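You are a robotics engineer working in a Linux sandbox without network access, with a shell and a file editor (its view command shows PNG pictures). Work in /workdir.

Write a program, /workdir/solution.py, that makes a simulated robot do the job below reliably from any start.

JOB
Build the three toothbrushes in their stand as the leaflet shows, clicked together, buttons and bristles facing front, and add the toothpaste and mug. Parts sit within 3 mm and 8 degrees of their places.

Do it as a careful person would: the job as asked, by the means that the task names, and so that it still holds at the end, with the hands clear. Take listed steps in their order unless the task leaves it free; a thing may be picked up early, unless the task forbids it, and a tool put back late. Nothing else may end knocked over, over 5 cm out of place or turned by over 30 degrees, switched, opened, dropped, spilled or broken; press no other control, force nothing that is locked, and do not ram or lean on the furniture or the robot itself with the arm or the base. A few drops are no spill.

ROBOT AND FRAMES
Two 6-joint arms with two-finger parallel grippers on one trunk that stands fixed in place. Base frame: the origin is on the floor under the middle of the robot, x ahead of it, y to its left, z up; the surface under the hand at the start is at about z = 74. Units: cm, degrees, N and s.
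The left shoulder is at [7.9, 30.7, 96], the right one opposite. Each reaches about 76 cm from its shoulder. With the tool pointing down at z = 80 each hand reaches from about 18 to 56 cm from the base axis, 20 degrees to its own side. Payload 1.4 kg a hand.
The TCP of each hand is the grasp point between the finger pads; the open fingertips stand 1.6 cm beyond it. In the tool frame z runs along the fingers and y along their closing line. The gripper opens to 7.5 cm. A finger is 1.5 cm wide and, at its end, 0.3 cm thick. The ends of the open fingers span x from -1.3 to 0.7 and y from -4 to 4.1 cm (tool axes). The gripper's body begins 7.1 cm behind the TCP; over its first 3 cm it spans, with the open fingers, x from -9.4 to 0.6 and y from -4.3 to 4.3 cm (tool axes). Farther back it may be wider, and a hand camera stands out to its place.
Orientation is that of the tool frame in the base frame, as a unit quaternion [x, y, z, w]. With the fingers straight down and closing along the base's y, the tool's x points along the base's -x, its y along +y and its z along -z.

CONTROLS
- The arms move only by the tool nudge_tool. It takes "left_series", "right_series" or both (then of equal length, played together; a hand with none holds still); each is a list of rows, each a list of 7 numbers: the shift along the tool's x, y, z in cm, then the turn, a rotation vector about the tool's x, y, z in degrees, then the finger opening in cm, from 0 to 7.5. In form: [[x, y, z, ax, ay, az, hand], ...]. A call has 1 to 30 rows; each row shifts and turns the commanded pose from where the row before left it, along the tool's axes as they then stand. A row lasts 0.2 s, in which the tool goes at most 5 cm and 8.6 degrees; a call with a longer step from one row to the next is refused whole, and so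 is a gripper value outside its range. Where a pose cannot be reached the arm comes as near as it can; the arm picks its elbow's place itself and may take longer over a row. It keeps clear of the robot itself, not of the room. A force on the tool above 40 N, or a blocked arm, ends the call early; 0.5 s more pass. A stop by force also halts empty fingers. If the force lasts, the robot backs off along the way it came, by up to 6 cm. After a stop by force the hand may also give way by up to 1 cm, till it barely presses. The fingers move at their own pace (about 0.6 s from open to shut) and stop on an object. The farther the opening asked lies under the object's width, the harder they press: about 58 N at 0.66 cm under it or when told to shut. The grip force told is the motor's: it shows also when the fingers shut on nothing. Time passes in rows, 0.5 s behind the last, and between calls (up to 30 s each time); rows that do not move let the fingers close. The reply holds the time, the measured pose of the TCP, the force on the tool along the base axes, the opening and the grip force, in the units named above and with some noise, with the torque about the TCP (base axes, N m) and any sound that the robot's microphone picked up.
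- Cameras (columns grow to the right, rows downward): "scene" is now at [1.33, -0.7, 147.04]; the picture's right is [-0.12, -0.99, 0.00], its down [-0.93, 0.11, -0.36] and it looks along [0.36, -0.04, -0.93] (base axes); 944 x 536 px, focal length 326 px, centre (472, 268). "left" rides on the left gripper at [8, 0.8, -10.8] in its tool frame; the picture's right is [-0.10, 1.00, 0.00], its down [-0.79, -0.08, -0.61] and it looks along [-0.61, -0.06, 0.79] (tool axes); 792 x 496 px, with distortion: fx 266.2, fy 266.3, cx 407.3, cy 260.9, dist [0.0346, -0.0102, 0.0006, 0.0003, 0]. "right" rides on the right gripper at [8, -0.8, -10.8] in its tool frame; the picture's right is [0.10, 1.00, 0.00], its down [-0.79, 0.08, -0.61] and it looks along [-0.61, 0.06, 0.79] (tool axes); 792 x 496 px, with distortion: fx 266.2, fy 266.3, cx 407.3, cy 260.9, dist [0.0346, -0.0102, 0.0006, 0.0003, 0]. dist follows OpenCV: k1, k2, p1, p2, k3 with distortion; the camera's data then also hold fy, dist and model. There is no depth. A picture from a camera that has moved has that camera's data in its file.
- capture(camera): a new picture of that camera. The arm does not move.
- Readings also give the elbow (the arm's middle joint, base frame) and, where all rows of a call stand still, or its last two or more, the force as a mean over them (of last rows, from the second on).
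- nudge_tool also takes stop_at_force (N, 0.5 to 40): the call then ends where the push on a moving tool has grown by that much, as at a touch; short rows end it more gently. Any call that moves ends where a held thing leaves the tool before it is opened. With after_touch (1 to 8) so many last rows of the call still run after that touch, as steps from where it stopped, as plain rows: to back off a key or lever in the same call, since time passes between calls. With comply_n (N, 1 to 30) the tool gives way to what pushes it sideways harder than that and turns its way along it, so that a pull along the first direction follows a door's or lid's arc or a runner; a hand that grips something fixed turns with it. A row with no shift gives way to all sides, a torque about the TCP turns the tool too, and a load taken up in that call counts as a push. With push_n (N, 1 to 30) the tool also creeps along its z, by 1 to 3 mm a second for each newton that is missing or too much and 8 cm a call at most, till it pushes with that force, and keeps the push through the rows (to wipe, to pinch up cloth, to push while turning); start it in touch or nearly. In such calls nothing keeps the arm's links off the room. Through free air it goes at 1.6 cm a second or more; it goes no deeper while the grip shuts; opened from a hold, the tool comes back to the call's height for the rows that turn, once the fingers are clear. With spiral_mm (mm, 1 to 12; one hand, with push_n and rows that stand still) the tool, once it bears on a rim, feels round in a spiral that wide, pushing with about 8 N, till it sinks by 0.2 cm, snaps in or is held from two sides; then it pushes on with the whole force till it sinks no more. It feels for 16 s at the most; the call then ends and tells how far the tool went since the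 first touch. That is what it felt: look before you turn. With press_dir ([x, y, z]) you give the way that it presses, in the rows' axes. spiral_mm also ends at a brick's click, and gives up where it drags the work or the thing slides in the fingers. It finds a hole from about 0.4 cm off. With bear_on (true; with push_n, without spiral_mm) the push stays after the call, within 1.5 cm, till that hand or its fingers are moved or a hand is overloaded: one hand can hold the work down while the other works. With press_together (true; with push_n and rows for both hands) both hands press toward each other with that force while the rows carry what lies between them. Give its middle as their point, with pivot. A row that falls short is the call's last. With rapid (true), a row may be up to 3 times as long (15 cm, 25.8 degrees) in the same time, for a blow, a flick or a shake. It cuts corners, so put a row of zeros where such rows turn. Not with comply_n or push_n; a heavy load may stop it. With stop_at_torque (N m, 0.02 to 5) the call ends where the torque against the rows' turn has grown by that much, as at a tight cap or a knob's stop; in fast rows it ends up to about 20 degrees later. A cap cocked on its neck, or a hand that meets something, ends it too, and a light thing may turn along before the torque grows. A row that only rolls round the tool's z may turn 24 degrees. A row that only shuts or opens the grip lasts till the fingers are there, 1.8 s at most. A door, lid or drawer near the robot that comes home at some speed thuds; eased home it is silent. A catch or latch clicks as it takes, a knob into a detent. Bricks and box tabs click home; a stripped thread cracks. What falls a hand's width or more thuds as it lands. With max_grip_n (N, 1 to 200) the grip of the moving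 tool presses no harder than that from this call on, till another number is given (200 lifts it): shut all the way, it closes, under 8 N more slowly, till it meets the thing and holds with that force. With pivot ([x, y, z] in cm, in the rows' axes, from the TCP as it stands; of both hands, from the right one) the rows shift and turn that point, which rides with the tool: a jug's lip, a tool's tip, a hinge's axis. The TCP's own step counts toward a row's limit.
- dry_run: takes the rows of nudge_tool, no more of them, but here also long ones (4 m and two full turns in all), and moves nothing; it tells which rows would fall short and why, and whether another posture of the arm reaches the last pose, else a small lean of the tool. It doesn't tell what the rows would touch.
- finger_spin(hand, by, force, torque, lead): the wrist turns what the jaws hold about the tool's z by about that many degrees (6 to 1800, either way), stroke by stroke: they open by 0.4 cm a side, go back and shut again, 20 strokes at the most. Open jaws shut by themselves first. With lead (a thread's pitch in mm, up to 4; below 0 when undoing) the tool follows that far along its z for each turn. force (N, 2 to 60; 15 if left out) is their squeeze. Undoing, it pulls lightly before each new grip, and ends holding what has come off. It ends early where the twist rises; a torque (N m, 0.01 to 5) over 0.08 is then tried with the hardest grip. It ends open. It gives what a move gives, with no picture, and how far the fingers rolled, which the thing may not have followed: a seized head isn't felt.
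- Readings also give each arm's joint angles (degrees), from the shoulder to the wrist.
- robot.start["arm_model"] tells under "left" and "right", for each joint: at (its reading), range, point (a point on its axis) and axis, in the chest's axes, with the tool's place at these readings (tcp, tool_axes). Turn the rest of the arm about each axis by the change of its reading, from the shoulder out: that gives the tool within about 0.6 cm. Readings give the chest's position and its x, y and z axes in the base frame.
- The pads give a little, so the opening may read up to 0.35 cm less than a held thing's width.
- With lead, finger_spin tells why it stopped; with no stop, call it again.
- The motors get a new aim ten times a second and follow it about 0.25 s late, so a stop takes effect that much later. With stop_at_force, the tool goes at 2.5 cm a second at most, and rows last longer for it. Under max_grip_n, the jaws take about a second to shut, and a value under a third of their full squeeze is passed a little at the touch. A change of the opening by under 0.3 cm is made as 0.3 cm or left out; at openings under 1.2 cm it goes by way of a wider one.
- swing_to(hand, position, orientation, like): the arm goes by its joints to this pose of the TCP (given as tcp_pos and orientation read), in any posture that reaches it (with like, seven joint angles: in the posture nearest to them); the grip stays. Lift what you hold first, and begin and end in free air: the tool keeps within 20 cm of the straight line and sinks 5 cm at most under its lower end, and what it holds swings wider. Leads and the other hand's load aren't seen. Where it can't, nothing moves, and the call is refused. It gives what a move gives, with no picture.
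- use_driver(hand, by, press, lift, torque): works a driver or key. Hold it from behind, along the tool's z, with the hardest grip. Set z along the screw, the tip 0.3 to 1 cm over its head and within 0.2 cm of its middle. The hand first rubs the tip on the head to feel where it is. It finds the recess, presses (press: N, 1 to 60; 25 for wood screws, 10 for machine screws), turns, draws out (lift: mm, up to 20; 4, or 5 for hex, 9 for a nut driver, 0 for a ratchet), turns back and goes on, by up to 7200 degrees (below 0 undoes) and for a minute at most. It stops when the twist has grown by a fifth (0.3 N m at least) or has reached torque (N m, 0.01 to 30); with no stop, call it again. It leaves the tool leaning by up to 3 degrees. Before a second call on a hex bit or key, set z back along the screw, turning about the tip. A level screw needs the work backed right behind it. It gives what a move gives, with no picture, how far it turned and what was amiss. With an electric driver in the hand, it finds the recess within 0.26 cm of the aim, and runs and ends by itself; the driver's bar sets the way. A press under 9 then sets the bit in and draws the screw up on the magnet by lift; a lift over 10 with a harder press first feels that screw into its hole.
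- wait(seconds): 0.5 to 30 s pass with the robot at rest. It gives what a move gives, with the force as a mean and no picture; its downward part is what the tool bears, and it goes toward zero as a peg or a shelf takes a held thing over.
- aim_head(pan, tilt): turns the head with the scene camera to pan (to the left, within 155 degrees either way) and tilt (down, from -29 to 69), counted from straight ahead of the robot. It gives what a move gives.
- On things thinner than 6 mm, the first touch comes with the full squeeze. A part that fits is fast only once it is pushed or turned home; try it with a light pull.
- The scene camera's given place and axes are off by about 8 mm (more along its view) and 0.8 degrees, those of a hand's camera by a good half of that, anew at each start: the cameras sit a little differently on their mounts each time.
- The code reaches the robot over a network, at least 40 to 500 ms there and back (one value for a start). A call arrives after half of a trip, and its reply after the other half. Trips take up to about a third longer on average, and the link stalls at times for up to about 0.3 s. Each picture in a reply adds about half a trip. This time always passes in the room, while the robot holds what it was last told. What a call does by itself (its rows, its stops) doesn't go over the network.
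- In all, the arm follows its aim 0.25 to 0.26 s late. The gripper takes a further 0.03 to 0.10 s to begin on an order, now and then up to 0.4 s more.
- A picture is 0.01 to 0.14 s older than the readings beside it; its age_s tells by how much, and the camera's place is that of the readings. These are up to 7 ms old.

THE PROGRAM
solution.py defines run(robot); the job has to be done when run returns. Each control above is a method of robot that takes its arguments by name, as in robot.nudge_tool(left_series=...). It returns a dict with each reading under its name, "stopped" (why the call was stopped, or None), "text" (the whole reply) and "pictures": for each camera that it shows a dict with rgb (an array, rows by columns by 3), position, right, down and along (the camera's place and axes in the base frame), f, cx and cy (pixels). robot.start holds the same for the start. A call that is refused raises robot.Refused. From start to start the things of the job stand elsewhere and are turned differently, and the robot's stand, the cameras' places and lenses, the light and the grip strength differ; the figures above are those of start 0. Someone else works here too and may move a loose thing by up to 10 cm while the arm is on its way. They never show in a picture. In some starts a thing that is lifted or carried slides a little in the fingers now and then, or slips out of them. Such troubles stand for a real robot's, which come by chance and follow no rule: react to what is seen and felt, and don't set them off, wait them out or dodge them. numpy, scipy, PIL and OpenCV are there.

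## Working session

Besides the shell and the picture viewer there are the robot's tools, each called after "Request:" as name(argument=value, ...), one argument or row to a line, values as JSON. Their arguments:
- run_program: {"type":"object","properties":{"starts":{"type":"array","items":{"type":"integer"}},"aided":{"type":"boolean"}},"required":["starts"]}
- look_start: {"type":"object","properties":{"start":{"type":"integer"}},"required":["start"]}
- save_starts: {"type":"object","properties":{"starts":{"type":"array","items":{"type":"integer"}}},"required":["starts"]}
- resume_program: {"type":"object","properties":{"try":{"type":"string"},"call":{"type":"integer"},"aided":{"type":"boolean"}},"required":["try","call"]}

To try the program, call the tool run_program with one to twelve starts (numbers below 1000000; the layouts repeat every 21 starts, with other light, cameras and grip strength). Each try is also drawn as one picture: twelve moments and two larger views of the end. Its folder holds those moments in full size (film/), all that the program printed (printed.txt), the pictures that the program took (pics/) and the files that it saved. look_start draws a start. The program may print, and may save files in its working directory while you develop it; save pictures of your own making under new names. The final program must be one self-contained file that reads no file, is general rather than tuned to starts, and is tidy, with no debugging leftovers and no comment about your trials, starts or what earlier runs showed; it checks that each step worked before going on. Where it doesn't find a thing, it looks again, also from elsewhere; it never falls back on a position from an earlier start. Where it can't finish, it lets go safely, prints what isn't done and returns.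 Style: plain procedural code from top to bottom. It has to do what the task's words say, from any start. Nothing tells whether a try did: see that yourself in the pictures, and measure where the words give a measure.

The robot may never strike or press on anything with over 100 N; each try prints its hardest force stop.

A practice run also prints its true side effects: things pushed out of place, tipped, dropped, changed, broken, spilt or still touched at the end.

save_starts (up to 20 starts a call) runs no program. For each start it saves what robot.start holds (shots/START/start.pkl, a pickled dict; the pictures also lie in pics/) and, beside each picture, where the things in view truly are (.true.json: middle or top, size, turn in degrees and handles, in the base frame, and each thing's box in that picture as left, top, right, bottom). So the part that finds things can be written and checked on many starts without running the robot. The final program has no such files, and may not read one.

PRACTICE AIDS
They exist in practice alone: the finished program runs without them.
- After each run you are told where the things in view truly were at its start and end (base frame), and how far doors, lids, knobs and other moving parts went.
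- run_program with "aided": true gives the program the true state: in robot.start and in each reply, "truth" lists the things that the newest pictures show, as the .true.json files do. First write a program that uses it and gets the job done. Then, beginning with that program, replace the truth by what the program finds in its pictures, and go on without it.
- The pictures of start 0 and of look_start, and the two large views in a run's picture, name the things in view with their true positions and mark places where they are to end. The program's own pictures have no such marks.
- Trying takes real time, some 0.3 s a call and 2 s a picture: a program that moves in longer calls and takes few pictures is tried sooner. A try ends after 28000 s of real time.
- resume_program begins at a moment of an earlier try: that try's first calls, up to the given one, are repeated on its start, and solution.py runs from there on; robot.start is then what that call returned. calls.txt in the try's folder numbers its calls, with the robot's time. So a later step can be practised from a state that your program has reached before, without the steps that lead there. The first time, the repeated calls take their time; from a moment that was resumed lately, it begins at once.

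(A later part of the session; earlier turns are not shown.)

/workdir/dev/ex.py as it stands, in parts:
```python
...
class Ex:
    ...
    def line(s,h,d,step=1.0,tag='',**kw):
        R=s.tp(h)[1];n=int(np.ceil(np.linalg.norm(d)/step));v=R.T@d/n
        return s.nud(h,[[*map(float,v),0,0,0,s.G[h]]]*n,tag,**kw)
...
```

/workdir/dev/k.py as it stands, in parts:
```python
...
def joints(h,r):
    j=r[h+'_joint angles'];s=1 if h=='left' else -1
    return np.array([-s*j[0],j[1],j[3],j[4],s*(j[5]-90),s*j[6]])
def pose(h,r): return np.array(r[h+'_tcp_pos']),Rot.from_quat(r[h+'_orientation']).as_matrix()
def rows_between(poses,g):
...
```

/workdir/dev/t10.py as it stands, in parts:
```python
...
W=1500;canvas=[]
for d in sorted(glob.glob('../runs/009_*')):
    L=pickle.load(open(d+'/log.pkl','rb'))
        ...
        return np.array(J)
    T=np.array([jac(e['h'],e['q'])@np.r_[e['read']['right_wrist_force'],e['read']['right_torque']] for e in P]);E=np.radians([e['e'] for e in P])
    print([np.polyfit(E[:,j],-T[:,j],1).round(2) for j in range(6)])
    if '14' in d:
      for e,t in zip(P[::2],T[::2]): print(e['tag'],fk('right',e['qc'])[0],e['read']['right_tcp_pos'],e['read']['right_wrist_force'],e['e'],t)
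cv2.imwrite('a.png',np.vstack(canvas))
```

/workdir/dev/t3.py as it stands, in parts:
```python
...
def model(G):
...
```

View /workdir/dev/a.png

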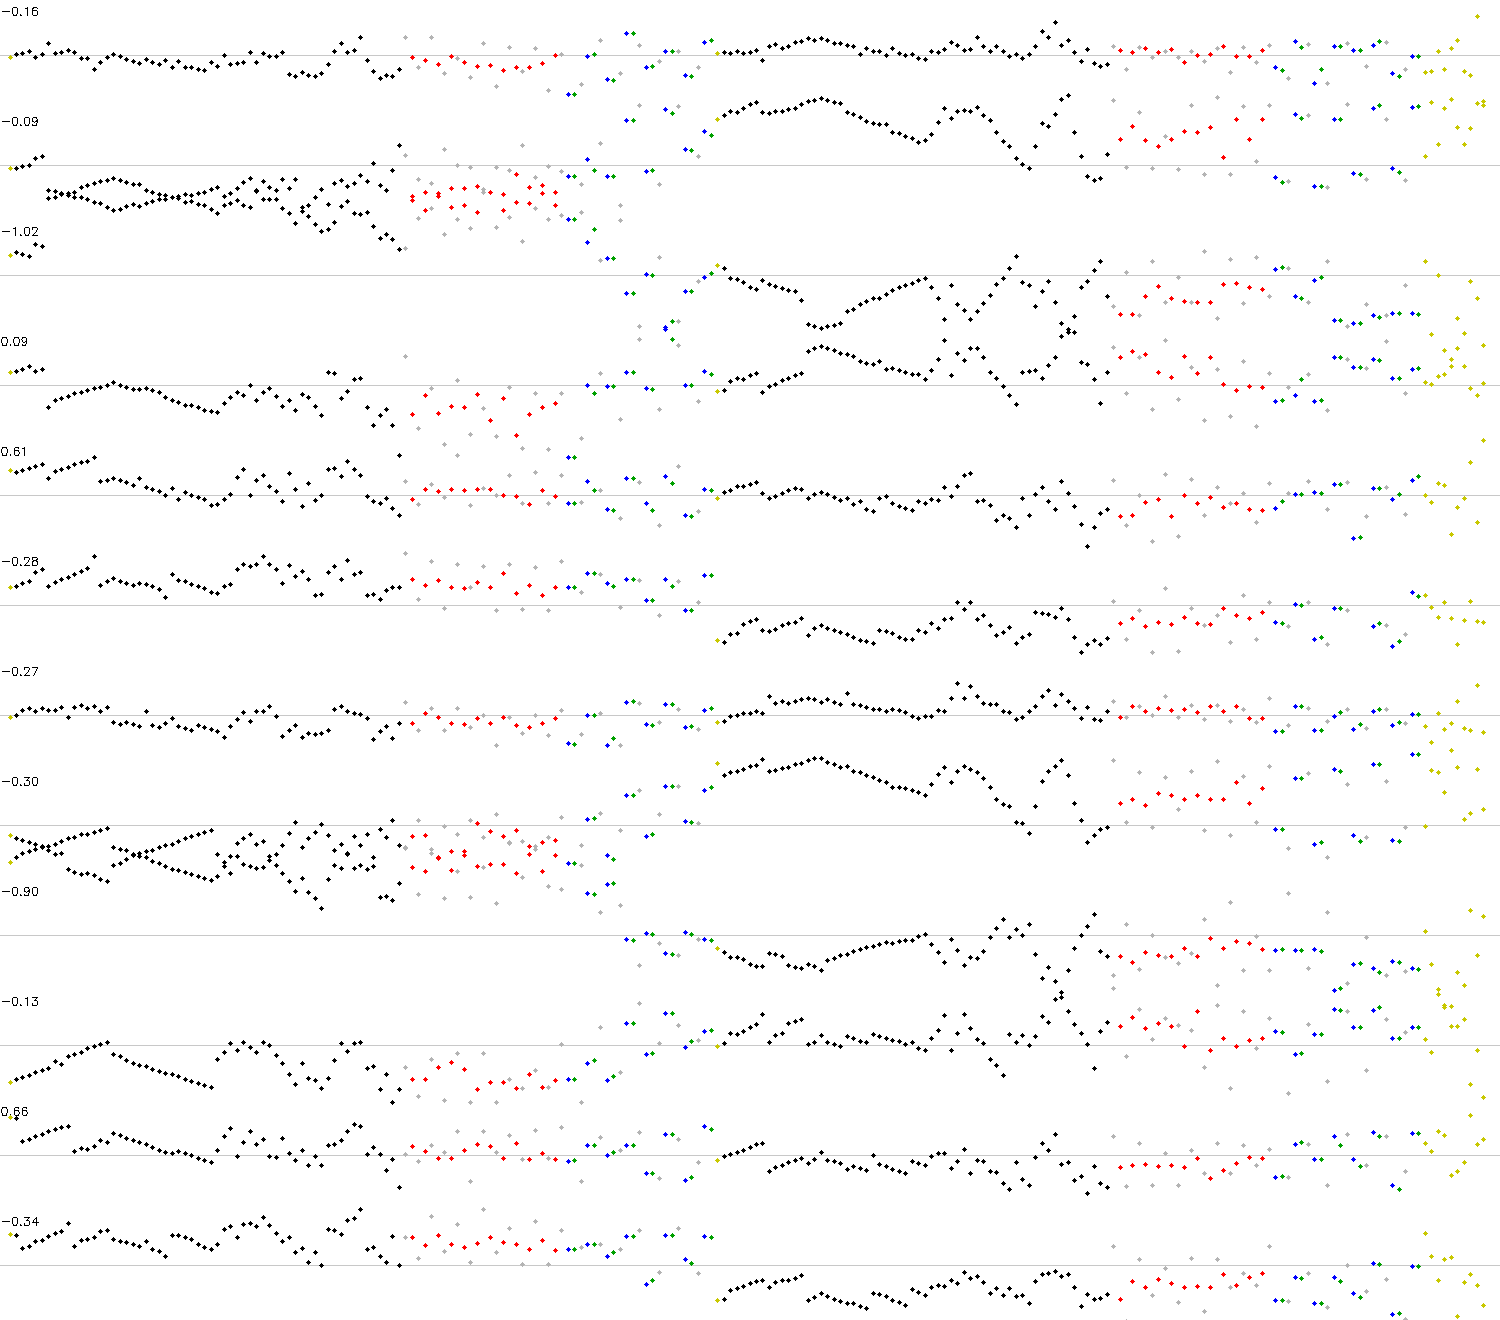

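```bash
cd /workdir/dev; cat > t11.py <<'E'
from cal import *
import glob
W=1500;canvas=[]
for d in sorted(glob.glob('../runs/009_*')):
    L=pickle.load(open(d+'/l2.pkl','rb'))
    F=[e for e in L if 'press' not in e['tag']]
    E=[]
    for e in F:
        a,A=fk('right',e['qc']);b,B=fk('right',e['q']);E.append(np.r_[(a-b)*10,Rot.from_matrix(A@B.T).as_rotvec(degrees=True)*5])
    E=np.array(E)
    im=np.full((6*110,W,3),255,np.uint8)
    col={'ste':(0,0,0),'off':(180,180,180),'dit':(0,0,255),'ram':(255,0,0),'res':(0,160,0),'go':(0,200,200)}
    for j in range(6):
        m=np.median(E[:,j]);cv2.line(im,(0,55+110*j),(W,55+110*j),(200,200,200));cv2.putText(im,f'{m:.2f}',(0,15+110*j),0,.4,0)
        for i,e in enumerate(F): cv2.circle(im,(10+int(i*(W-20)/len(F)),int(55+110*j-(E[i,j]-m)*10)),2,col[e['tag'][:3]],-1)
    canvas.append(im)
    if '14' in d:
        for e,x in list(zip(F,E))[:20]: print(e['tag'],x,e['read']['right_wrist_force'])
        for e,x in list(zip(F,E))[85:112]: print(e['tag'],x,e['read']['right_wrist_force'])
cv2.imwrite('a.png',np.vstack(canvas))
E
python3 t11.py
```

```text
go [ 2.41   1.186  4.316  4.293 -3.682  0.041] [-2.8, -0.1, -1.2]
step0 [ 2.153  1.448  4.052  4.182 -3.33   0.351] [-0.8, -0.5, 0.3]
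step0 [ 2.19   1.622  4.081  4.281 -3.251  0.648] [-1.3, 0.1, -1.2]
step0 [ 2.139  1.889  4.018  4.412 -3.057  0.975] [-0.7, 0.3, -0.1]
step0 [ 1.636  1.368  2.659  4.479 -2.159  1.271] [-0.9, -1.3, -1.0]
step0 [ 1.672  1.636  2.595  4.604 -2.026  1.603] [-0.4, 0.3, -0.8]
step0 [ 0.549  2.44   2.828  3.702 -3.495  1.01 ] [-3.6, 0.5, -1.2]
step0 [ 0.126  1.778  2.834  4.174 -3.118  0.684] [-0.9, 0.2, -0.9]
step0 [ 0.161  1.953  2.678  4.284 -2.943  0.982] [-0.6, -0.2, 0.6]
step0 [ 0.196  2.221  2.708  4.405 -2.858  1.313] [-0.2, -0.8, 0.3]
step0 [ 0.137  2.083  2.737  4.545 -2.745  1.466] [-2.6, -0.3, -1.1]
step0 [-0.015  1.558  2.211  4.715 -2.307  1.219] [-0.6, -0.6, -0.3]
step0 [ 0.019  1.639  2.24   4.792 -2.232  1.482] [0.5, 0.1, -0.2]
step0 [-0.049  0.517  2.179  4.853 -2.149  1.565] [0.4, -0.7, 0.9]
step0 [-0.104  0.539  2.126  3.705 -1.821 -0.348] [1.2, -0.6, 0.3]
step0 [ 0.113  1.041  2.248  3.676 -1.882  0.363] [1.5, -0.2, 0.2]
step0 [ 0.148  1.309  2.278  3.796 -1.798  0.693] [0.1, 0.9, 0.4]
step0 [ 0.201  1.042  2.341  3.666 -1.991  0.366] [0.2, 0.4, -0.3]
step0 [ 0.167  0.774  2.404  3.54  -2.123  0.035] [-0.3, 0.4, -0.1]
step0 [ 0.132  0.506  2.467  3.414 -2.255 -0.296] [0.9, 0.8, 0.5]
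off [ 1.063  1.258  2.017  3.8   -2.359  1.9  ] [-2.4, 0.6, -1.4]
ramp0.07 [ 2.074 -3.795  4.087  1.533 -7.42  -3.214] [0.7, -0.7, -0.4]
rest [ 2.074 -3.795  4.087  1.533 -7.42  -3.214] [0.5, -2.0, 0.7]
off [ 1.338 -2.657  3.965  1.608 -6.246 -2.652] [3.1, -1.0, 0.9]
ramp0.07 [ 2.244  0.778  2.6    3.366 -2.856  0.985] [-3.9, -0.4, -0.9]
rest [ 1.907  0.612  2.798  2.709 -3.202  0.946] [-0.3, 0.2, -0.5]
off [ 2.724  1.912  2.303  2.957 -2.082  1.74 ] [-2.4, 0.8, -0.4]
ramp0.07 [ 2.987 -2.714  5.296  1.329 -5.087 -1.901] [0.7, -0.9, -0.7]
rest [ 2.988 -2.791  5.388  1.322 -5.138 -2.212] [0.1, 0.1, 0.0]
off [ 2.495 -2.259  5.667  0.684 -6.767 -3.221] [0.7, 0.7, 0.3]
ramp0.07 [ 4.886  2.776  2.394  3.652 -2.845  2.169] [-1.4, -0.2, 0.3]
rest [ 4.886  2.776  2.394  3.652 -2.845  2.169] [-0.3, -0.5, 0.2]
off [ 4.658  1.7    3.043  3.637 -1.644  1.139] [-1.3, 0.1, -1.4]
ramp0.5 [ 4.288 -1.282  5.987  1.897 -6.103 -2.145] [-0.2, 1.0, -0.1]
rest [ 4.376 -1.488  5.898  1.399 -6.081 -2.203] [0.6, 0.3, 0.2]
off [ 4.368 -1.592  6.184  0.326 -7.143 -3.125] [0.6, -0.4, 0.0]
ramp0.5 [ 4.221  1.295  3.488  4.002 -1.442  1.021] [-3.0, -0.1, -0.4]
rest [ 4.398  1.     3.51   3.546 -1.952  0.382] [-1.0, -0.4, -0.3]
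off [ 4.734  1.787  2.82   4.735 -1.893  0.831] [-1.6, -0.1, -0.8]
ramp0.5 [ 4.924 -2.499  5.003  1.364 -5.37  -3.644] [0.9, -0.8, 0.6]
rest [ 4.922 -2.637  5.098  1.236 -5.423 -3.704] [0.5, -0.7, 0.8]
off [ 5.34  -1.859  5.252  1.132 -6.457 -2.335] [3.0, 0.2, 0.5]
ramp0.5 [ 3.645  1.57   2.301  2.875 -2.281  1.67 ] [0.2, -0.1, -1.1]
rest [ 3.599  1.795  2.5    2.783 -2.529  1.779] [-0.5, -0.3, 0.2]
go [ 3.709 -0.106  0.883  4.162 -2.647 -1.514] [-0.4, -1.0, -0.1]
step0 [ 3.9    0.238  0.555  4.581 -2.586 -1.22 ] [0.4, -0.5, 0.7]
step0 [ 4.035  0.072  0.693  4.42  -2.339 -0.802] [1.5, 0.8, -1.1]
```

View /workdir/dev/a.png

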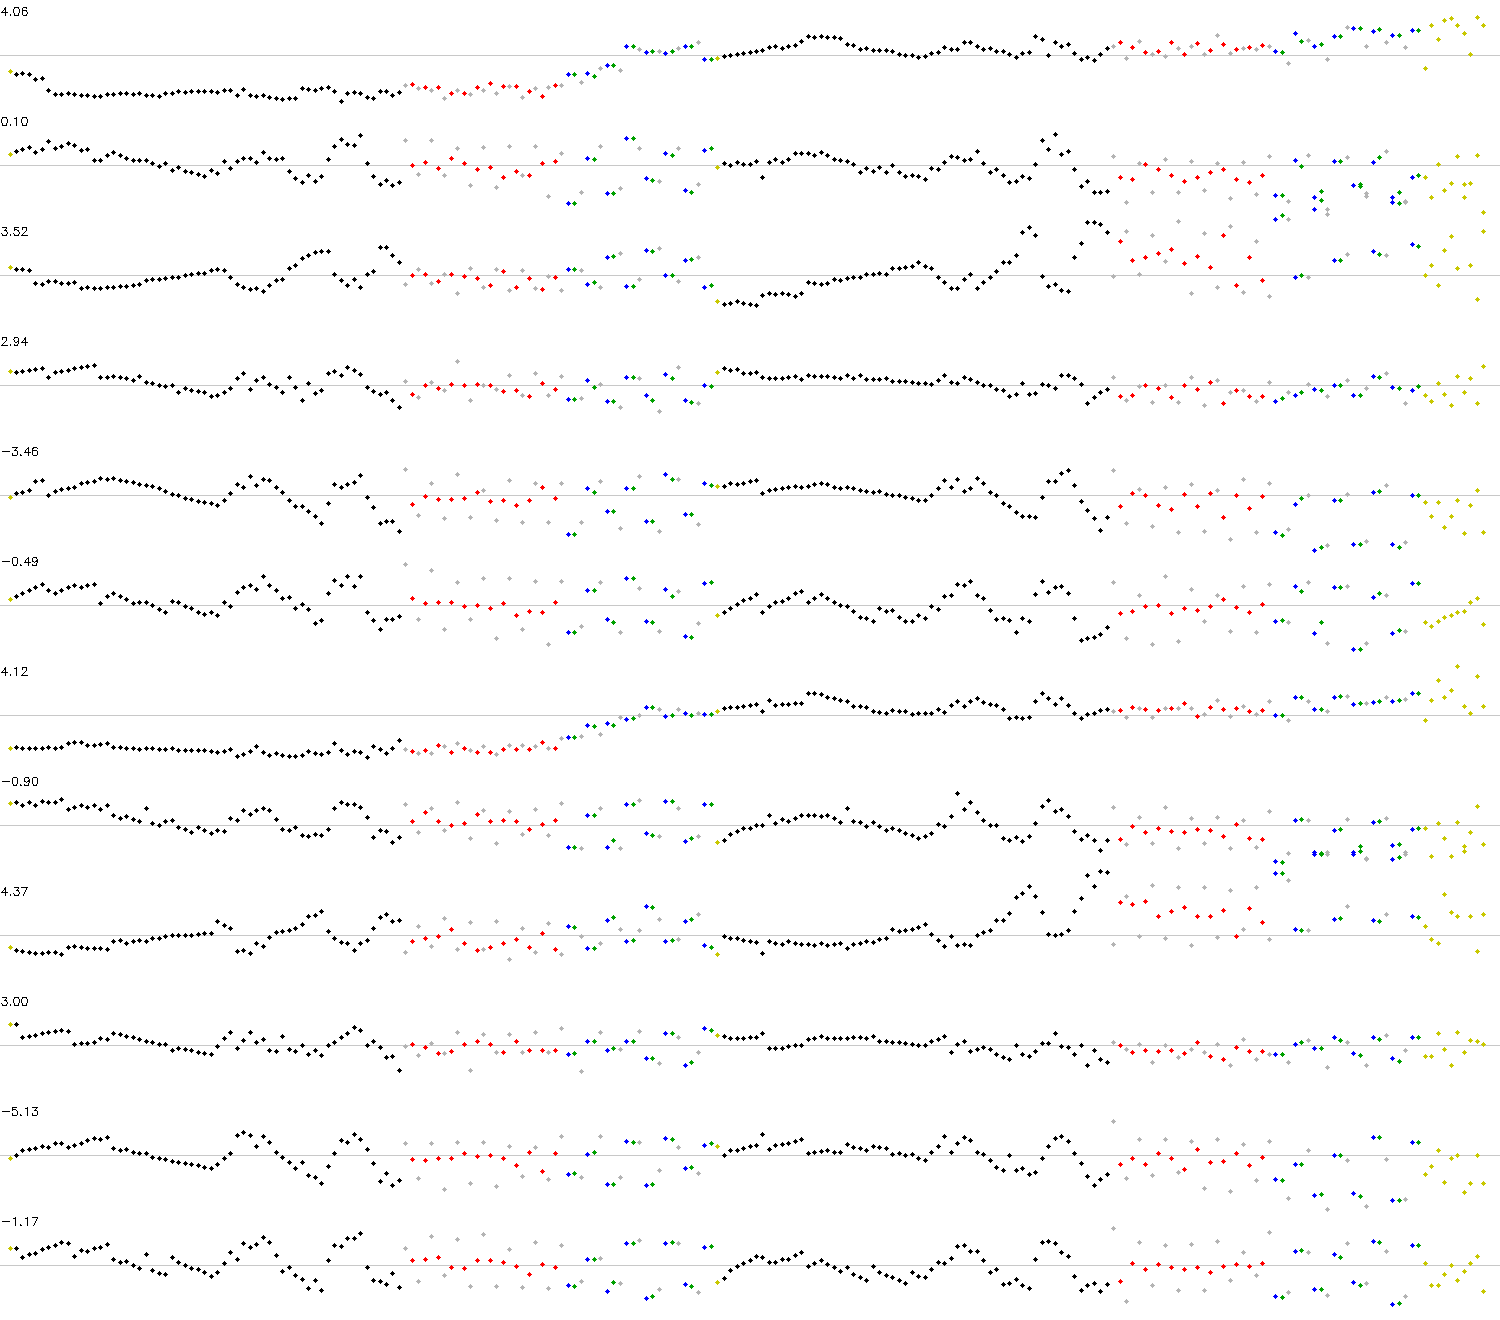

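```bash
mkdir -p /workdir/dev/src; cd /workdir/dev; cat > src/10_geometry.py <<'E'
# ---------------------------------------------------------------- poses

def spin(axis, degrees):
    """Turns about the x, y or z axis (0, 1, 2) as 4 x 4 matrices."""
    angle = np.radians(degrees)
    i, j = (axis + 1) % 3, (axis + 2) % 3
    pose = np.zeros(np.shape(angle) + (4, 4)) + np.eye(4)
    pose[..., i, i] = pose[..., j, j] = np.cos(angle)
    pose[..., j, i] = np.sin(angle)
    pose[..., i, j] = -np.sin(angle)
    return pose


def shift(offset):
    offset = np.asarray(offset, float)
    pose = np.zeros(offset.shape[:-1] + (4, 4)) + np.eye(4)
    pose[..., :3, 3] = offset
    return pose


def motion(step):
    """The pose of a shift (cm) followed by a rotation vector (degrees)."""
    pose = shift(step[:3])
    pose[:3, :3] = cv2.Rodrigues(np.radians(np.asarray(step[3:], float)))[0]
    return pose


def step_between(start, end):
    """The shift and rotation vector, in the axes of start, that lead to end."""
    pose = inv(start) @ end
    return np.r_[pose[:3, 3], Rotation.from_matrix(pose[:3, :3]).as_rotvec(degrees=True)]


def carry(pose, points):
    return np.asarray(points) @ np.swapaxes(pose[..., :3, :3], -1, -2) + pose[..., None, :3, 3]


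def upright(place, yaw=0.0):
    return shift(place) @ spin(2, yaw)


def yaw_of(pose):
    return np.degrees(np.arctan2(pose[1, 0], pose[0, 0]))


def tilt_of(pose):
    return np.degrees(np.arccos(np.clip(pose[2, 2], -1, 1)))


def wrap(degrees, period=360):
    return (degrees + period / 2) % period - period / 2


def unit(vectors):
    return vectors / (norm(vectors, axis=-1, keepdims=True) + 1e-12)


def slopes(function, at, size=1e-3):
    """A function's value and its Jacobian."""
    value = function(at)
    return value, np.stack([function(at + size * e) - value for e in np.eye(len(at))], -1) / size


# ---------------------------------------------------------------- the arms' geometry

def links(hand, joints):
    """Poses of the elbow, the wrist's first joint, the wrist's centre and the tool."""
    q = np.moveaxis(np.asarray(joints, float), -1, 0)
    elbow = shift(ARM_BASE[hand]) @ spin(2, q[0]) @ shift([2, 0, 0]) @ spin(1, q[1]) @ shift([0, 0, UPPER_ARM])
    knuckle = elbow @ spin(1, q[2] - 90) @ shift(FOREARM)
    wrist = knuckle @ spin(1, q[3] - 90) @ shift([0, 0, -WRIST_LINK]) @ spin(0, q[4]) @ spin(2, q[5])
    return elbow, knuckle, wrist, wrist @ FINGERS_DOWN @ shift(-WRIST_CENTRE)


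def solve_joints(hand, tool):
    """The joint angles of tool poses; not a number where the arm is too short."""
    wrist = carry(tool, [WRIST_CENTRE])[..., 0, :] - ARM_BASE[hand]
    heading = np.degrees(np.arctan2(wrist[..., 1], wrist[..., 0]))
    local = spin(2, -heading) @ tool @ FINGERS_DOWN
    lean = np.arctan2(-local[..., 0, 2], local[..., 2, 2])
    sway = -np.degrees(np.arcsin(np.clip(local[..., 1, 2], -1, 1)))
    rolled = spin(0, -sway) @ spin(1, np.degrees(lean)) @ local
    out = np.hypot(wrist[..., 0], wrist[..., 1]) - 2 - WRIST_LINK * np.sin(lean)
    up = wrist[..., 2] + WRIST_LINK * np.cos(lean)
    fore = norm(FOREARM)
    cosine = (out ** 2 + up ** 2 - UPPER_ARM ** 2 - fore ** 2) / (2 * UPPER_ARM * fore)
    bend = np.arccos(np.where(abs(cosine) < 1, cosine, np.nan))
    shoulder = np.degrees(np.arctan2(out, up) - np.arctan2(fore * np.sin(bend), UPPER_ARM + fore * np.cos(bend)))
    elbow = np.degrees(bend + np.arctan2(FOREARM[2], FOREARM[0]))
    return np.stack([heading, shoulder, elbow, 180 - np.degrees(lean) - shoulder - elbow, sway,
                     np.degrees(np.arctan2(rolled[..., 1, 0], rolled[..., 0, 0]))], -1)


def joint_room(joints):
    """Degrees left to the nearest joint limit."""
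    room = np.minimum(joints - JOINT_RANGE[0], JOINT_RANGE[1] - joints).min(-1)
    return np.nan_to_num(room, nan=-99)


def hand_pose(place, yaw, pitch):
    """The tool at a place, heading along yaw, its fingers raised by pitch from straight down."""
    return shift(place) @ spin(2, yaw) @ spin(1, -np.asarray(pitch)) @ FINGERS_DOWN


def jacobian(hand, joints):
    """Shift (cm) and turn (degrees) of the tool along the base axes for a degree of each joint."""
    tool = links(hand, joints)[3]
    moved = links(hand, joints + 1e-3 * np.eye(6))[3]
    turns = Rotation.from_matrix(moved[:, :3, :3] @ tool[:3, :3].T).as_rotvec(degrees=True)
    return np.c_[moved[:, :3, 3] - tool[:3, 3], turns].T / 1e-3


def read_joints(hand, reply):
    """Joint angles from a reply, sharpened by the finer reading of the tool's pose."""
    told, side = reply[hand + "_joint angles"], SIDE[hand]
    joints = np.array([-side * told[0], told[1], told[3], told[4], side * (told[5] - 90), side * told[6]])
    tool = links(hand, joints)[3]
    turn = Rotation.from_quat(reply[hand + "_orientation"]) * Rotation.from_matrix(tool[:3, :3].T)
    miss = np.r_[reply[hand + "_tcp_pos"] - tool[:3, 3], turn.as_rotvec(degrees=True)]
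    weights = np.repeat([6.0, 0.9], 3)
    rows = jacobian(hand, joints) * weights[:, None]
    return joints + np.linalg.solve(rows.T @ rows + np.eye(6), rows.T @ (miss * weights))
E
cat > src/00_head.py <<'E'
"""Builds three toothbrushes in their stand and adds the toothpaste and the mug.

Units are cm, degrees and N. Poses are 4 x 4 matrices; a thing's own frame has its origin in
the middle of its foot, z up along its axis and its front toward -y.
"""
import cv2
import numpy as np
from numpy.linalg import inv, norm
from scipy.optimize import least_squares
from scipy.spatial import ConvexHull
from scipy.spatial.transform import Rotation

TABLE = 74.0

# The arms.
SIDE = {"left": 1, "right": -1}
ARM_BASE = {"left": np.array([6.0, 30, 96]), "right": np.array([6.0, -30, 96])}
UPPER_ARM, FOREARM, WRIST_LINK = 26.4, np.array([24.5, 0, 6]), 7.4
WRIST_CENTRE = np.array([-4.4, 0, -16.63])
FINGERS_DOWN = np.diag([-1.0, 1, -1, 1])
JOINT_RANGE = np.array([[-110, -60, 22, -88, -88, -118], [110, 118, 165, 88, 88, 118]])
STIFFNESS = np.radians([75, 75, 75, 10, 10, 10])
E
cat > build.py <<'E'
import glob,sys,os
os.chdir('/workdir/dev')
parts=[open(f).read().strip('\n') for f in sorted(glob.glob('src/*.py'))]
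text='\n\n\n'.join(parts)+'\n'
open('lib.py','w').write(text)
if len(sys.argv)>1:
    if sys.argv[1]=='final': open('../solution.py','w').write(text)
    else: open('../solution.py','w').write(text+'\n\n'+'\n\n'.join(open(f).read() for f in sys.argv[1:]))
E
python3 build.py; cat > t12.py <<'E'
import pickle,k,t9
from lib import *
L=pickle.load(open('../runs/009_start14/l2.pkl','rb'))
for e in L[::60]:
    q=read_joints('right',e['read']);print(q-e['q'],links('right',q)[3][:3,3]-e['read']['right_tcp_pos'],solve_joints('right',links('right',q)[3])-q)
S=pickle.load(open('../shots/3/start.pkl','rb'))
print([(j['range'],j['at']) for j in S['arm_model']['left']['joints']] if 'joints' in S['arm_model']['left'] else S['arm_model']['left'])
print({k:(v if k!='rgb' else v.shape) for k,v in S['pictures']['left'].items()});print({k:(v if k!='rgb' else v.shape) for k,v in S['pictures']['scene'].items()})
for s in range(0,21,4):
    S=pickle.load(open(f'../shots/{s}/start.pkl','rb'))
    for h in SIDE:
        p=S['pictures'][h];T=np.eye(4);T[:3,:3]=np.array([p['right'],p['down'],p['along']]).T;T[:3,3]=p['position']
        M=inv(links(h,read_joints(h,S))[3])@T;print(s,h,M[:3].T.ravel().round(3),p['f'])
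E
python3 t12.py
```

```text
[-0.  0. -0.  0.  0.  0.] [-0.  0. -0.] [ 0. -0.  0.  0. -0. -0.]
[ 0.  0. -0.  0. -0. -0.] [-0.  0.  0.] [-0. -0.  0. -0.  0.  0.]
[ 0. -0.  0. -0. -0.  0.] [ 0. -0.  0.] [-0. -0.  0. -0.  0.  0.]
[ 0.  0. -0.  0. -0. -0.] [-0. -0.  0.] [ 0. -0.  0.  0. -0. -0.]
[ 0.  0. -0.  0. -0. -0.] [-0. -0.  0.] [ 0. -0.  0.  0. -0. -0.]
{'at': [32.87, 19.16, 0.0, 85.9, 74.68, 90.36, 32.97], 'range': [[-148.0, 173.0], [-88.0, 118.0], [0.0, 0.0], [2.0, 175.0], [-88.0, 88.0], [2.0, 178.0], [-118.0, 118.0]], 'point': [[6.0, 30.0, -4.09], [7.68, 28.91, 0.0], [7.68, 28.91, 0.0], [14.95, 24.21, 24.94], [36.13, 10.52, 24.37], [39.48, 8.36, 16.98], [36.19, 10.52, 13.44]], 'axis': [[0.0, 0.0, -1.0], [0.5428, 0.8399, 0.0], [0.0, 0.0, 0.0], [0.5428, 0.8399, 0.0], [0.5428, 0.8399, 0.0], [0.8399, -0.5428, 0.0045], [-0.0072, -0.0029, 1.0]], 'slides': [False, False, False, False, False, False, False], 'tcp': [31.88, 10.55, 0.31], 'tool_axes': [[-1.0, -0.0016, -0.0072], [-0.0017, 1.0, 0.0029], [0.0072, 0.0029, -1.0]]}
{'position': array([ 23.83,  11.33, 107.11]), 'right': array([0.1, 1. , 0. ]), 'down': array([ 0.78, -0.08,  0.62]), 'along': array([ 0.61, -0.06, -0.79]), 'f': 266.2, 'cx': 407.3, 'cy': 260.9, 'fy': 266.3, 'dist': array([ 0.03, -0.01,  0.  ,  0.  ,  0.  ]), 'model': 'radial', 'age_s': 0.042, 'rgb': (496, 792, 3)}
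{'position': array([  3.1 ,  -0.82, 148.64]), 'right': array([-0.11, -0.99,  0.  ]), 'down': array([-0.82,  0.09, -0.57]), 'along': array([ 0.56, -0.06, -0.82]), 'f': 381.3, 'cx': 472.0, 'cy': 268.0, 'age_s': 0.046, 'rgb': (536, 944, 3)}
0 left [ -0.1    0.99  -0.    -0.79  -0.08  -0.61  -0.61  -0.06   0.79   8.03   0.78 -10.89] 266.2
0 right [  0.1    0.99  -0.    -0.79   0.08  -0.61  -0.61   0.06   0.79   8.05  -0.77 -10.78] 266.2
4 left [ -0.1    0.99   0.    -0.79  -0.08  -0.61  -0.61  -0.06   0.79   7.97   0.82 -10.87] 266.2
4 right [  0.1    0.99   0.    -0.79   0.08  -0.61  -0.61   0.06   0.79   7.92  -0.73 -10.81] 266.2
8 left [ -0.1    0.99   0.    -0.79  -0.08  -0.61  -0.61  -0.06   0.79   8.03   0.83 -10.86] 266.2
8 right [  0.1    0.99   0.    -0.79   0.08  -0.61  -0.61   0.06   0.79   7.99  -0.72 -10.79] 266.2
12 left [ -0.1    0.99  -0.    -0.79  -0.08  -0.61  -0.61  -0.06   0.79   8.03   0.75 -10.92] 266.2
12 right [  0.1    0.99  -0.    -0.79   0.08  -0.61  -0.61   0.06   0.79   8.04  -0.74 -10.79] 266.2
16 left [ -0.1    0.99  -0.    -0.79  -0.08  -0.61  -0.61  -0.06   0.79   7.91   0.76 -10.93] 266.2
16 right [  0.1    0.99  -0.    -0.79   0.07  -0.61  -0.61   0.06   0.79   7.93  -0.83 -10.78] 266.2
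20 left [ -0.1    0.99   0.    -0.79  -0.08  -0.61  -0.61  -0.06   0.79   8.03   0.81 -10.9 ] 266.2
20 right [  0.1    0.99  -0.    -0.79   0.08  -0.61  -0.61   0.06   0.79   8.03  -0.72 -10.79] 266.2
```

```bash
cd /workdir/dev; cat > t12.py <<'E'
import pickle
from lib import *
np.set_printoptions(precision=3,suppress=True,linewidth=220)
L=pickle.load(open('../runs/005_start4/log.pkl','rb'))
for e in L[1:40:3]:
    h=e['cam'];p=e['pic'];T=np.eye(4);T[:3,:3]=np.array([p['right'],p['down'],p['along']]).T;T[:3,3]=p['position']
    M=inv(links(h,read_joints(h,e['read']))[3])@T;print(h,M[:3].T.ravel().round(3),p['position'],p['along'],p['age_s'])
print(len(L),p['dist'])
E
python3 t12.py; cat ../runs/005_start4/solution.py; cat ../runs/006_start10/solution.py; python3 - <<'E'
import pickle
L=pickle.load(open('/workdir/runs/006_start10/log.pkl','rb'))
print([(i,e['cam'],e.get('tag'),list(e.keys())) for i,e in enumerate(L)][:3],[(i,e['cam'],e.get('tag')) for i,e in enumerate(L)])
E
```

```text
left [ -0.098   0.995   0.003  -0.788  -0.075  -0.611  -0.608  -0.062   0.791   8.016   0.775 -10.881] [ 40.05  -3.08 106.02] [ 0.191  0.17  -0.967] 0.046
left [ -0.097   0.995  -0.001  -0.787  -0.077  -0.612  -0.609  -0.058   0.791   7.944   0.83  -10.885] [39.24 22.79 98.57] [ 0.638 -0.65  -0.412] 0.039
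left [ -0.095   0.995   0.     -0.787  -0.075  -0.612  -0.609  -0.058   0.791   8.016   0.878 -10.921] [ 41.87  22.13 100.44] [ 0.486 -0.808 -0.333] 0.026
left [ -0.096   0.995   0.001  -0.787  -0.075  -0.613  -0.61   -0.059   0.79    7.918   0.887 -10.883] [26.36 -0.04 95.42] [ 0.811 -0.444 -0.381] 0.035
left [ -0.096   0.995  -0.     -0.787  -0.076  -0.612  -0.61   -0.059   0.791   7.938   0.82  -10.894] [31.94 18.45 98.39] [ 0.597 -0.736 -0.32 ] 0.031
left [ -0.095   0.995   0.001  -0.787  -0.075  -0.612  -0.609  -0.059   0.791   8.022   0.804 -10.867] [ 38.    11.8  102.37] [ 0.173 -0.877 -0.449] 0.022
left [ -0.096   0.995   0.001  -0.787  -0.076  -0.613  -0.61   -0.06    0.791   7.969   0.847 -10.888] [ 32.37   8.85 102.72] [ 0.69  -0.483 -0.539] 0.024
left [ -0.094   0.996   0.001  -0.786  -0.074  -0.613  -0.61   -0.059   0.79    8.103   0.949 -10.89 ] [ 41.34  18.1  100.67] [ 0.298 -0.755 -0.583] 0.043
right [  0.098   0.995  -0.001  -0.787   0.077  -0.612  -0.609   0.061   0.791   7.973  -0.829 -10.753] [ 51.45 -31.05  96.41] [-0.292  0.792 -0.536] 0.048
right [  0.099   0.995   0.001  -0.787   0.079  -0.612  -0.609   0.06    0.791   7.948  -0.732 -10.788] [ 29.35   6.96 100.28] [ 0.694 -0.088 -0.715] 0.021
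right [  0.098   0.995  -0.001  -0.788   0.077  -0.611  -0.608   0.061   0.792   7.947  -0.833 -10.761] [ 41.18 -15.49 100.41] [ 0.528  0.735 -0.425] 0.045
right [  0.099   0.995  -0.002  -0.787   0.077  -0.612  -0.609   0.062   0.791   7.913  -0.833 -10.776] [ 40.82 -10.95 103.7 ] [ 0.008  0.787 -0.617] 0.028
right [  0.098   0.995  -0.002  -0.788   0.077  -0.611  -0.608   0.061   0.791   7.951  -0.763 -10.758] [ 30.27 -18.28  98.54] [ 0.709  0.687 -0.157] 0.045
45 [ 0.035 -0.01   0.001  0.     0.   ]
import sys,pickle,time
sys.path.insert(0,'/workdir/dev')
from k import *
def run(robot):
    S=robot.start;last=[S];log=[]
    T={t['name']:t for t in S['truth']}
    st=np.array(T['toothbrush stand']['centre'])
    rng=np.random.default_rng(int(st[0]*10))
    def go(h,q,g=7.5):
        P=jpath(h,joints(h,last[0]),q);rows=rows_between(P,g)+[[0,0,0,0,0,0,g]]
        for i in range(0,len(rows),30): last[0]=robot.nudge_tool(**{h+'_series':rows[i:i+30]})
        if last[0]['stopped']: print(last[0]['text'])
    def cap(c,tag):
        r=robot.capture(camera=c);p=dict(r['pictures'][c])
        log.append(dict(cam=c,tag=tag,pic=p,read={k:v for k,v in last[0].items() if k not in('pictures','truth')},truth=r['truth']))
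    def low(p,R): return min(p[2]-1.6,(p+R@[8,0,-10.8])[2]-3,(p+R@[0,7,-6])[2],(p+R@[0,-7,-6])[2])
    park={'left':np.array([60,0,95,80,0,0.]),'right':np.array([-60,0,95,80,0,0.])}
    for h in park: go(h,park[h])
    last[0]=robot.aim_head(pan=0,tilt=55);cap('scene','scene')
    for h in park:
        n=0
        for it in range(100000):
            p=np.array([rng.uniform(30,57),rng.uniform(-25,30),rng.uniform(88.5,100)])
            az=np.degrees(np.arctan2(*(p-BASE[h])[1::-1]))
            R=ori(az+rng.uniform(-110,110),rng.uniform(-25,45));q=ik(h,p,R,4)
            if q is None or low(p,R)<87: continue
            c=p+R@[8,0,-10.8];v=R.T@(st-c)
            if v@[-.61,0,.79]/np.linalg.norm(v)<0.8 or v@[-.79,0,-.61]>0 or np.linalg.norm(v)>36: continue
            if min(low(*a) for a in jpath(h,joints(h,last[0]),q))<87 or max(a[0][0] for a in jpath(h,joints(h,last[0]),q))>59: continue
            go(h,q,0);cap(h,'rand');n+=1
            if n==22: break
        go(h,ik(h,[35,BASE[h][1]*0.7,104],ori(0,20)))
        go(h,park[h])
    pickle.dump(log,open('log.pkl','wb'))
import sys,pickle,time
sys.path.insert(0,'/workdir/dev')
from k import *
def run(robot):
    S=robot.start;last=[S];log=[];G={'left':7.5,'right':7.5}
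    def go(h,q,g=None):
        if g is not None: G[h]=g
        P=jpath(h,joints(h,last[0]),q);rows=rows_between(P,G[h])+[[0,0,0,0,0,0,G[h]]]*3
        for i in range(0,len(rows),30): last[0]=robot.nudge_tool(**{h+'_series':rows[i:i+30]})
        if last[0]['stopped']: print(last[0]['text'])
    def to(h,p,yaw,pitch,g=None):
        q=ik(h,p,ori(yaw,pitch));assert q is not None,(h,p,yaw,pitch);go(h,q,g)
    def cap(c,tag):
        r=robot.capture(camera=c);p=dict(r['pictures'][c])
        log.append(dict(cam=c,tag=tag,pic=p,read={k:v for k,v in last[0].items() if k not in('pictures','truth')},truth=r['truth']))
    # hands look at each other
    to('right',[40,-22,104],20,20);to('right',[42,-10,100],80,53)
    to('left',[42,14,102],-10,30)
    for g in(7.5,2.5,0):
        to('left',[42,14,102],-10,30,g);cap('right','hand');cap('left','own')
    to('left',[40,12,102],-50,30,7.5);cap('right','hand')
    to('left',[40,12,102],-90,30,7.5);cap('right','hand');cap('left','hand')
    to('left',[40,12,102],-90,30,0);cap('right','hand');cap('left','hand')
    to('left',[42,20,100],30,30,7.5);cap('right','hand')
    to('right',[40,-25,100],20,20)
    to('left',[34,24,94],0,10,0);
    for a in ([34,22,84],-10,10),([36,20,80],-30,30),([44,32,83],30,20):
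        pass
    for p,yaw,pitch in (([40,30,92],0,10),([38,31,82],20,20),([38,31,90],20,20),([46,28,90],-20,10),([47,20,84],-50,10),([47,20,92],-50,10),([38,12,90],-60,10),([37,11,80],-60,30),([37,11,92],-60,10),([55,10,92],-60,30),([58,22,90],20,30),([58,22,100],20,30)):
        to('left',p,yaw,pitch,0);cap('left','part')
    to('left',[35,35,100],0,20)
    for p,yaw,pitch in (([36,-38,92],10,10),([35,-41,84],20,20),([35,-41,86],20,50),([35,-41,96],20,20),([46,-38,92],20,0),([46,-44,92],80,10),([46,-30,92],-70,10),([44,-24,88],-70,10),([44,-24,98],-70,10)):
        to('right',p,yaw,pitch,0);cap('right','part')
    pickle.dump(log,open('log.pkl','wb'))
[(0, 'right', 'hand', ['cam', 'tag', 'pic', 'read', 'truth']), (1, 'left', 'own', ['cam', 'tag', 'pic', 'read', 'truth']), (2, 'right', 'hand', ['cam', 'tag', 'pic', 'read', 'truth'])] [(0, 'right', 'hand'), (1, 'left', 'own'), (2, 'right', 'hand'), (3, 'left', 'own'), (4, 'right', 'hand'), (5, 'left', 'own'), (6, 'right', 'hand'), (7, 'right', 'hand'), (8, 'left', 'hand'), (9, 'right', 'hand'), (10, 'left', 'hand'), (11, 'right', 'hand'), (12, 'left', 'part'), (13, 'left', 'part'), (14, 'left', 'part'), (15, 'left', 'part'), (16, 'left', 'part'), (17, 'left', 'part'), (18, 'left', 'part'), (19, 'left', 'part'), (20, 'left', 'part'), (21, 'left', 'part'), (22, 'left', 'part'), (23, 'left', 'part'), (24, 'right', 'part'), (25, 'right', 'part'), (26, 'right', 'part'), (27, 'right', 'part'), (28, 'right', 'part'), (29, 'right', 'part'), (30, 'right', 'part'), (31, 'right', 'part'), (32, 'right', 'part')]
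```

```bash
cd /workdir/dev; cat > t13.py <<'E'
import pickle,t3,v
from lib import *
np.set_printoptions(precision=3,suppress=True,linewidth=220)
import __main__;__main__.Cam=v.Cam
A=pickle.load(open('fits.pkl','rb'));P=t3.model(t3.G0)[0]
for s in (4,10,15):
  for h in SIDE:
    O=[o for o in A if o['frac']>0.8 and len(o['idx'])>150 and (o['s'],o['h'])==(s,h)]
    Ms=[]
    for o in O:
        T=np.eye(4);T[:3,:3]=o['c'].R;T[:3,3]=o['c'].p;o['given']=T;o['q']=read_joints(h,o['read']);Ms.append(inv(links(h,o['q'])[3])@T)
        o['meas']=motion(np.r_[o['x'][3:],np.degrees(o['x'][:3])])
        f=lambda d:((o['c'].local(carry(o['meas']@motion(d),P[o['idx']]))-o['tgt'])*o['n']).sum(1)
        J=slopes(f,np.zeros(6))[1];C=np.linalg.inv(J.T@J)*0.6**2+np.diag([.02**2]*3+[.04**2]*3);o['W']=np.linalg.cholesky(np.linalg.inv(C)).T
    M=Ms[0]@motion(np.mean([step_between(Ms[0],m) for m in Ms],0))
    sx,sy,yaw=O[0]['stand'];ST=upright([sx,sy,74],yaw)
    for o in O: o['qc']=solve_joints(h,o['given']@inv(M))
    if s==4: print(np.std([o['qc']-o['q'] for o in O],0),np.std([step_between(M,m) for m in Ms],0))
    for key in('q','qc'):
      for gain in (0,1):
        def err(x,o):
            q=o[key];B=shift(ARM_BASE[h])@motion(x[:6])@shift(-ARM_BASE[h])
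            C=B@links(h,q+x[6:12]+gain*x[18:24]*(q-[0,45,80,45,0,0])/45)[3]@M@motion(x[12:18])
            return step_between(o['meas'],inv(C)@ST)
        sig=np.r_[[1]*6,[3]*6,[.5]*6,[.5]*6]
        def cal(OO): return least_squares(lambda x:np.r_[np.ravel([o['W']@err(x,o) for o in OO]),x/sig],np.zeros(24),loss='soft_l1',max_nfev=12).x
        E=[]
        for k in range(2):
            x=cal(O[k::2]);E+=[err(x,o) for o in O[1-k::2]]
        print(s,h,key,gain,len(O),np.sqrt(np.mean(np.square(E),0)),x[18:] if gain else '')
E
python3 t13.py
```

```text
[0.084 0.208 0.308 0.21  0.089 0.055] [0.043 0.053 0.039 0.158 0.072 0.069]
4 left q 0 18 [0.174 0.209 0.131 0.186 0.399 0.19 ] 
4 left q 1 18 [0.224 0.248 0.105 0.221 0.514 0.216] [ 0.173 -0.046 -0.039  0.045 -0.052  0.07 ]
4 left qc 0 18 [0.125 0.122 0.07  0.212 0.313 0.168] 
4 left qc 1 18 [0.175 0.083 0.095 0.236 0.278 0.161] [-0.115 -0.103 -0.071  0.042  0.019 -0.078]
[0.06  0.09  0.192 0.127 0.039 0.052] [0.046 0.028 0.032 0.042 0.049 0.058]
4 right q 0 17 [0.148 0.214 0.121 0.298 0.213 0.183] 
4 right q 1 17 [0.175 0.235 0.096 0.307 0.214 0.187] [-0.453 -0.037 -0.078  0.123 -0.064 -0.057]
4 right qc 0 17 [0.126 0.139 0.1   0.264 0.131 0.119] 
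4 right qc 1 17 [0.122 0.177 0.082 0.253 0.306 0.135] [-0.439 -0.06  -0.294 -0.283 -0.163 -0.014]
10 left q 0 22 [0.167 0.167 0.116 0.544 0.354 0.207] 
10 left q 1 22 [0.164 0.16  0.095 0.559 0.308 0.247] [-0.111  0.253 -0.2   -0.436 -0.473  0.112]
10 left qc 0 22 [0.118 0.123 0.092 0.346 0.205 0.219] 
10 left qc 1 22 [0.122 0.086 0.048 0.13  0.19  0.21 ] [-0.026  0.524 -0.064 -0.471 -0.197  0.053]
10 right q 0 21 [0.114 0.155 0.06  0.333 0.178 0.149] 
10 right q 1 21 [0.142 0.2   0.127 0.375 0.197 0.184] [-0.202 -0.176 -0.288 -0.192  0.169 -0.017]
10 right qc 0 21 [0.158 0.192 0.088 0.329 0.243 0.156] 
10 right qc 1 21 [0.138 0.165 0.098 0.318 0.254 0.195] [-0.151 -0.269 -0.293 -0.215  0.27  -0.024]
15 left q 0 22 [0.307 0.189 0.083 0.297 0.359 0.182] 
15 left q 1 22 [0.316 0.226 0.116 0.291 0.478 0.239] [-0.587 -0.339  0.054  0.111  0.326 -0.081]
15 left qc 0 22 [0.281 0.199 0.119 0.314 0.373 0.166] 
15 left qc 1 22 [0.363 0.288 0.166 0.333 0.497 0.286] [-0.613 -0.404 -0.002  0.135  0.243 -0.063]
15 right q 0 9 [0.256 0.619 0.311 0.98  0.88  0.199] 
15 right q 1 9 [0.277 0.484 0.388 1.433 1.778 0.88 ] [-0.169 -0.065 -0.273  0.394  0.365  0.39 ]
15 right qc 0 9 [0.264 0.458 0.349 1.409 1.29  0.489] 
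15 right qc 1 9 [0.332 0.47  0.35  1.295 1.569 0.664] [-0.254 -0.115 -0.262  0.508  0.503  0.424]
```

```bash
cd /workdir/dev; cat > t14.py <<'E'
import pickle,json,glob,v
from lib import *
np.set_printoptions(precision=2,suppress=True,linewidth=220)
ims=[]
def chroma(c):
    l=np.log(c.astype(float)+4);return np.stack([l[...,0]-l[...,1],l[...,2]-l[...,1]],-1)
def plot(px,wood):
    im=np.full((300,300,3),255,np.uint8);ch=chroma(px)-chroma(wood)
    for k in np.arange(-2,2.1,.5): cv2.line(im,(int(200+k*100),0),(int(200+k*100),300),(200,200,200));cv2.line(im,(0,int(150-k*100)),(300,int(150-k*100)),(200,200,200))
    x=np.clip(200+ch[:,0]*100,0,299).astype(int);y=np.clip(150-ch[:,1]*100,0,299).astype(int);im[y,x]=px[:,::-1];return im
for s in range(21):
    S=pickle.load(open(f'../shots/{s}/start.pkl','rb'));c=v.Cam(S['pictures']['scene']);T=json.load(open(f'../shots/{s}/pics/000_scene.true.json'))['things']
    g=np.stack(np.meshgrid(np.arange(28,62.),np.arange(-40,50.),[74.]),-1).reshape(-1,3);u=c.px(g).round().astype(int);u=u[(u[:,0]>0)&(u[:,0]<944)&(u[:,1]>0)&(u[:,1]<536)];w=c.rgb[u[:,1],u[:,0]];w=w[chroma(w)[:,0]>0.25];wood=np.median(w,0)
    px=np.concatenate([c.rgb[max(0,t['box'][1]):t['box'][3],max(0,t['box'][0]):t['box'][2]].reshape(-1,3) for t in T if 'box' in t]+[w])
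    b=T[0]['box'];st=c.rgb[b[1]:b[3],b[0]:b[2]].reshape(-1,3);st=st[st[:,1]>1.8*wood[1]];cream=np.median(st,0)
    print(s,wood,cream,chroma(wood),chroma(cream),chroma(cream)-chroma(wood),cream[1]/wood[1])
    if s%2==0: ims.append(plot(px,wood))
for d,ii in(('006_start10',(13,15,21,24)),('007_start10',(4,22,26))):
    L=pickle.load(open(f'../runs/{d}/log.pkl','rb'))
    for i in ii:
        px=L[i]['pic']['rgb'][::2,::2].reshape(-1,3);w=px[chroma(px)[:,0]>0.25];wood=np.median(w,0);print(d,i,wood,chroma(wood));ims.append(plot(px[px.max(1)>70],wood))
cv2.imwrite('a.png',np.vstack([np.hstack(ims[i:i+6]) for i in range(0,18,6)]))
E
python3 t14.py
```

```text
0 [89. 64. 43.] [197. 187. 166.] [ 0.31 -0.37] [ 0.05 -0.12] [-0.26  0.25] 2.921875
1 [122.  83.  50.] [228. 201. 158.] [ 0.37 -0.48] [ 0.12 -0.24] [-0.25  0.24] 2.4216867469879517
2 [109.  80.  54.] [201. 191. 161.] [ 0.3  -0.37] [ 0.05 -0.17] [-0.25  0.2 ] 2.3875
3 [78. 54. 34.] [143. 129. 105.] [ 0.35 -0.42] [ 0.1 -0.2] [-0.25  0.22] 2.388888888888889
4 [107.  73.  46.] [197. 176. 141.] [ 0.37 -0.43] [ 0.11 -0.22] [-0.26  0.22] 2.410958904109589
5 [108.  76.  50.] [190. 175. 141.] [ 0.34 -0.39] [ 0.08 -0.21] [-0.26  0.18] 2.3026315789473686
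6 [96. 72. 47.] [197. 193. 166.] [ 0.27 -0.4 ] [ 0.02 -0.15] [-0.25  0.25] 2.6805555555555554
7 [98. 74. 51.] [200. 197. 176.] [ 0.27 -0.35] [ 0.01 -0.11] [-0.25  0.24] 2.6621621621621623
8 [111.  76.  48.] [193. 173. 138.] [ 0.36 -0.43] [ 0.11 -0.22] [-0.26  0.21] 2.276315789473684
9 [99. 68. 44.] [200. 181. 153.] [ 0.36 -0.41] [ 0.1  -0.16] [-0.26  0.24] 2.661764705882353
10 [97. 70. 45.] [186. 173. 138.] [ 0.31 -0.41] [ 0.07 -0.22] [-0.24  0.19] 2.4714285714285715
11 [107.  76.  53.] [196. 182. 159.] [ 0.33 -0.34] [ 0.07 -0.13] [-0.25  0.21] 2.3947368421052633
12 [112.  77.  49.] [191. 170. 134.] [ 0.36 -0.42] [ 0.11 -0.23] [-0.25  0.19] 2.207792207792208
13 [125.  88.  58.] [225. 208. 176.] [ 0.34 -0.39] [ 0.08 -0.16] [-0.26  0.23] 2.3636363636363638
14 [113.  83.  55.] [202. 193. 159.] [ 0.3  -0.39] [ 0.04 -0.19] [-0.25  0.2 ] 2.325301204819277
15 [111.  84.  58.] [191. 190. 166.] [ 0.27 -0.35] [ 0.01 -0.13] [-0.26  0.22] 2.261904761904762
16 [111.  77.  50.] [209. 190. 155.] [ 0.35 -0.41] [ 0.09 -0.2 ] [-0.26  0.21] 2.4675324675324677
17 [119.  87.  61.] [216. 207. 184.] [ 0.3  -0.34] [ 0.04 -0.12] [-0.26  0.22] 2.3793103448275863
18 [128.  91.  60.] [252. 238. 199.] [ 0.33 -0.39] [ 0.06 -0.18] [-0.27  0.22] 2.6153846153846154
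19 [111.  75.  49.] [197. 176. 147.] [ 0.38 -0.4 ] [ 0.11 -0.18] [-0.27  0.22] 2.3466666666666667
20 [104.  74.  50.] [202. 189. 162.] [ 0.33 -0.37] [ 0.07 -0.15] [-0.26  0.22] 2.554054054054054
006_start10 13 [129.  93.  58.] [ 0.32 -0.45]
006_start10 15 [119.  86.  53.] [ 0.31 -0.46]
006_start10 21 [120.  85.  52.] [ 0.33 -0.46]
006_start10 24 [129.  88.  57.] [ 0.37 -0.41]
007_start10 4 [122.  88.  57.] [ 0.31 -0.41]
007_start10 22 [132.  91.  59.] [ 0.36 -0.41]
007_start10 26 [128.  90.  57.] [ 0.34 -0.43]
```

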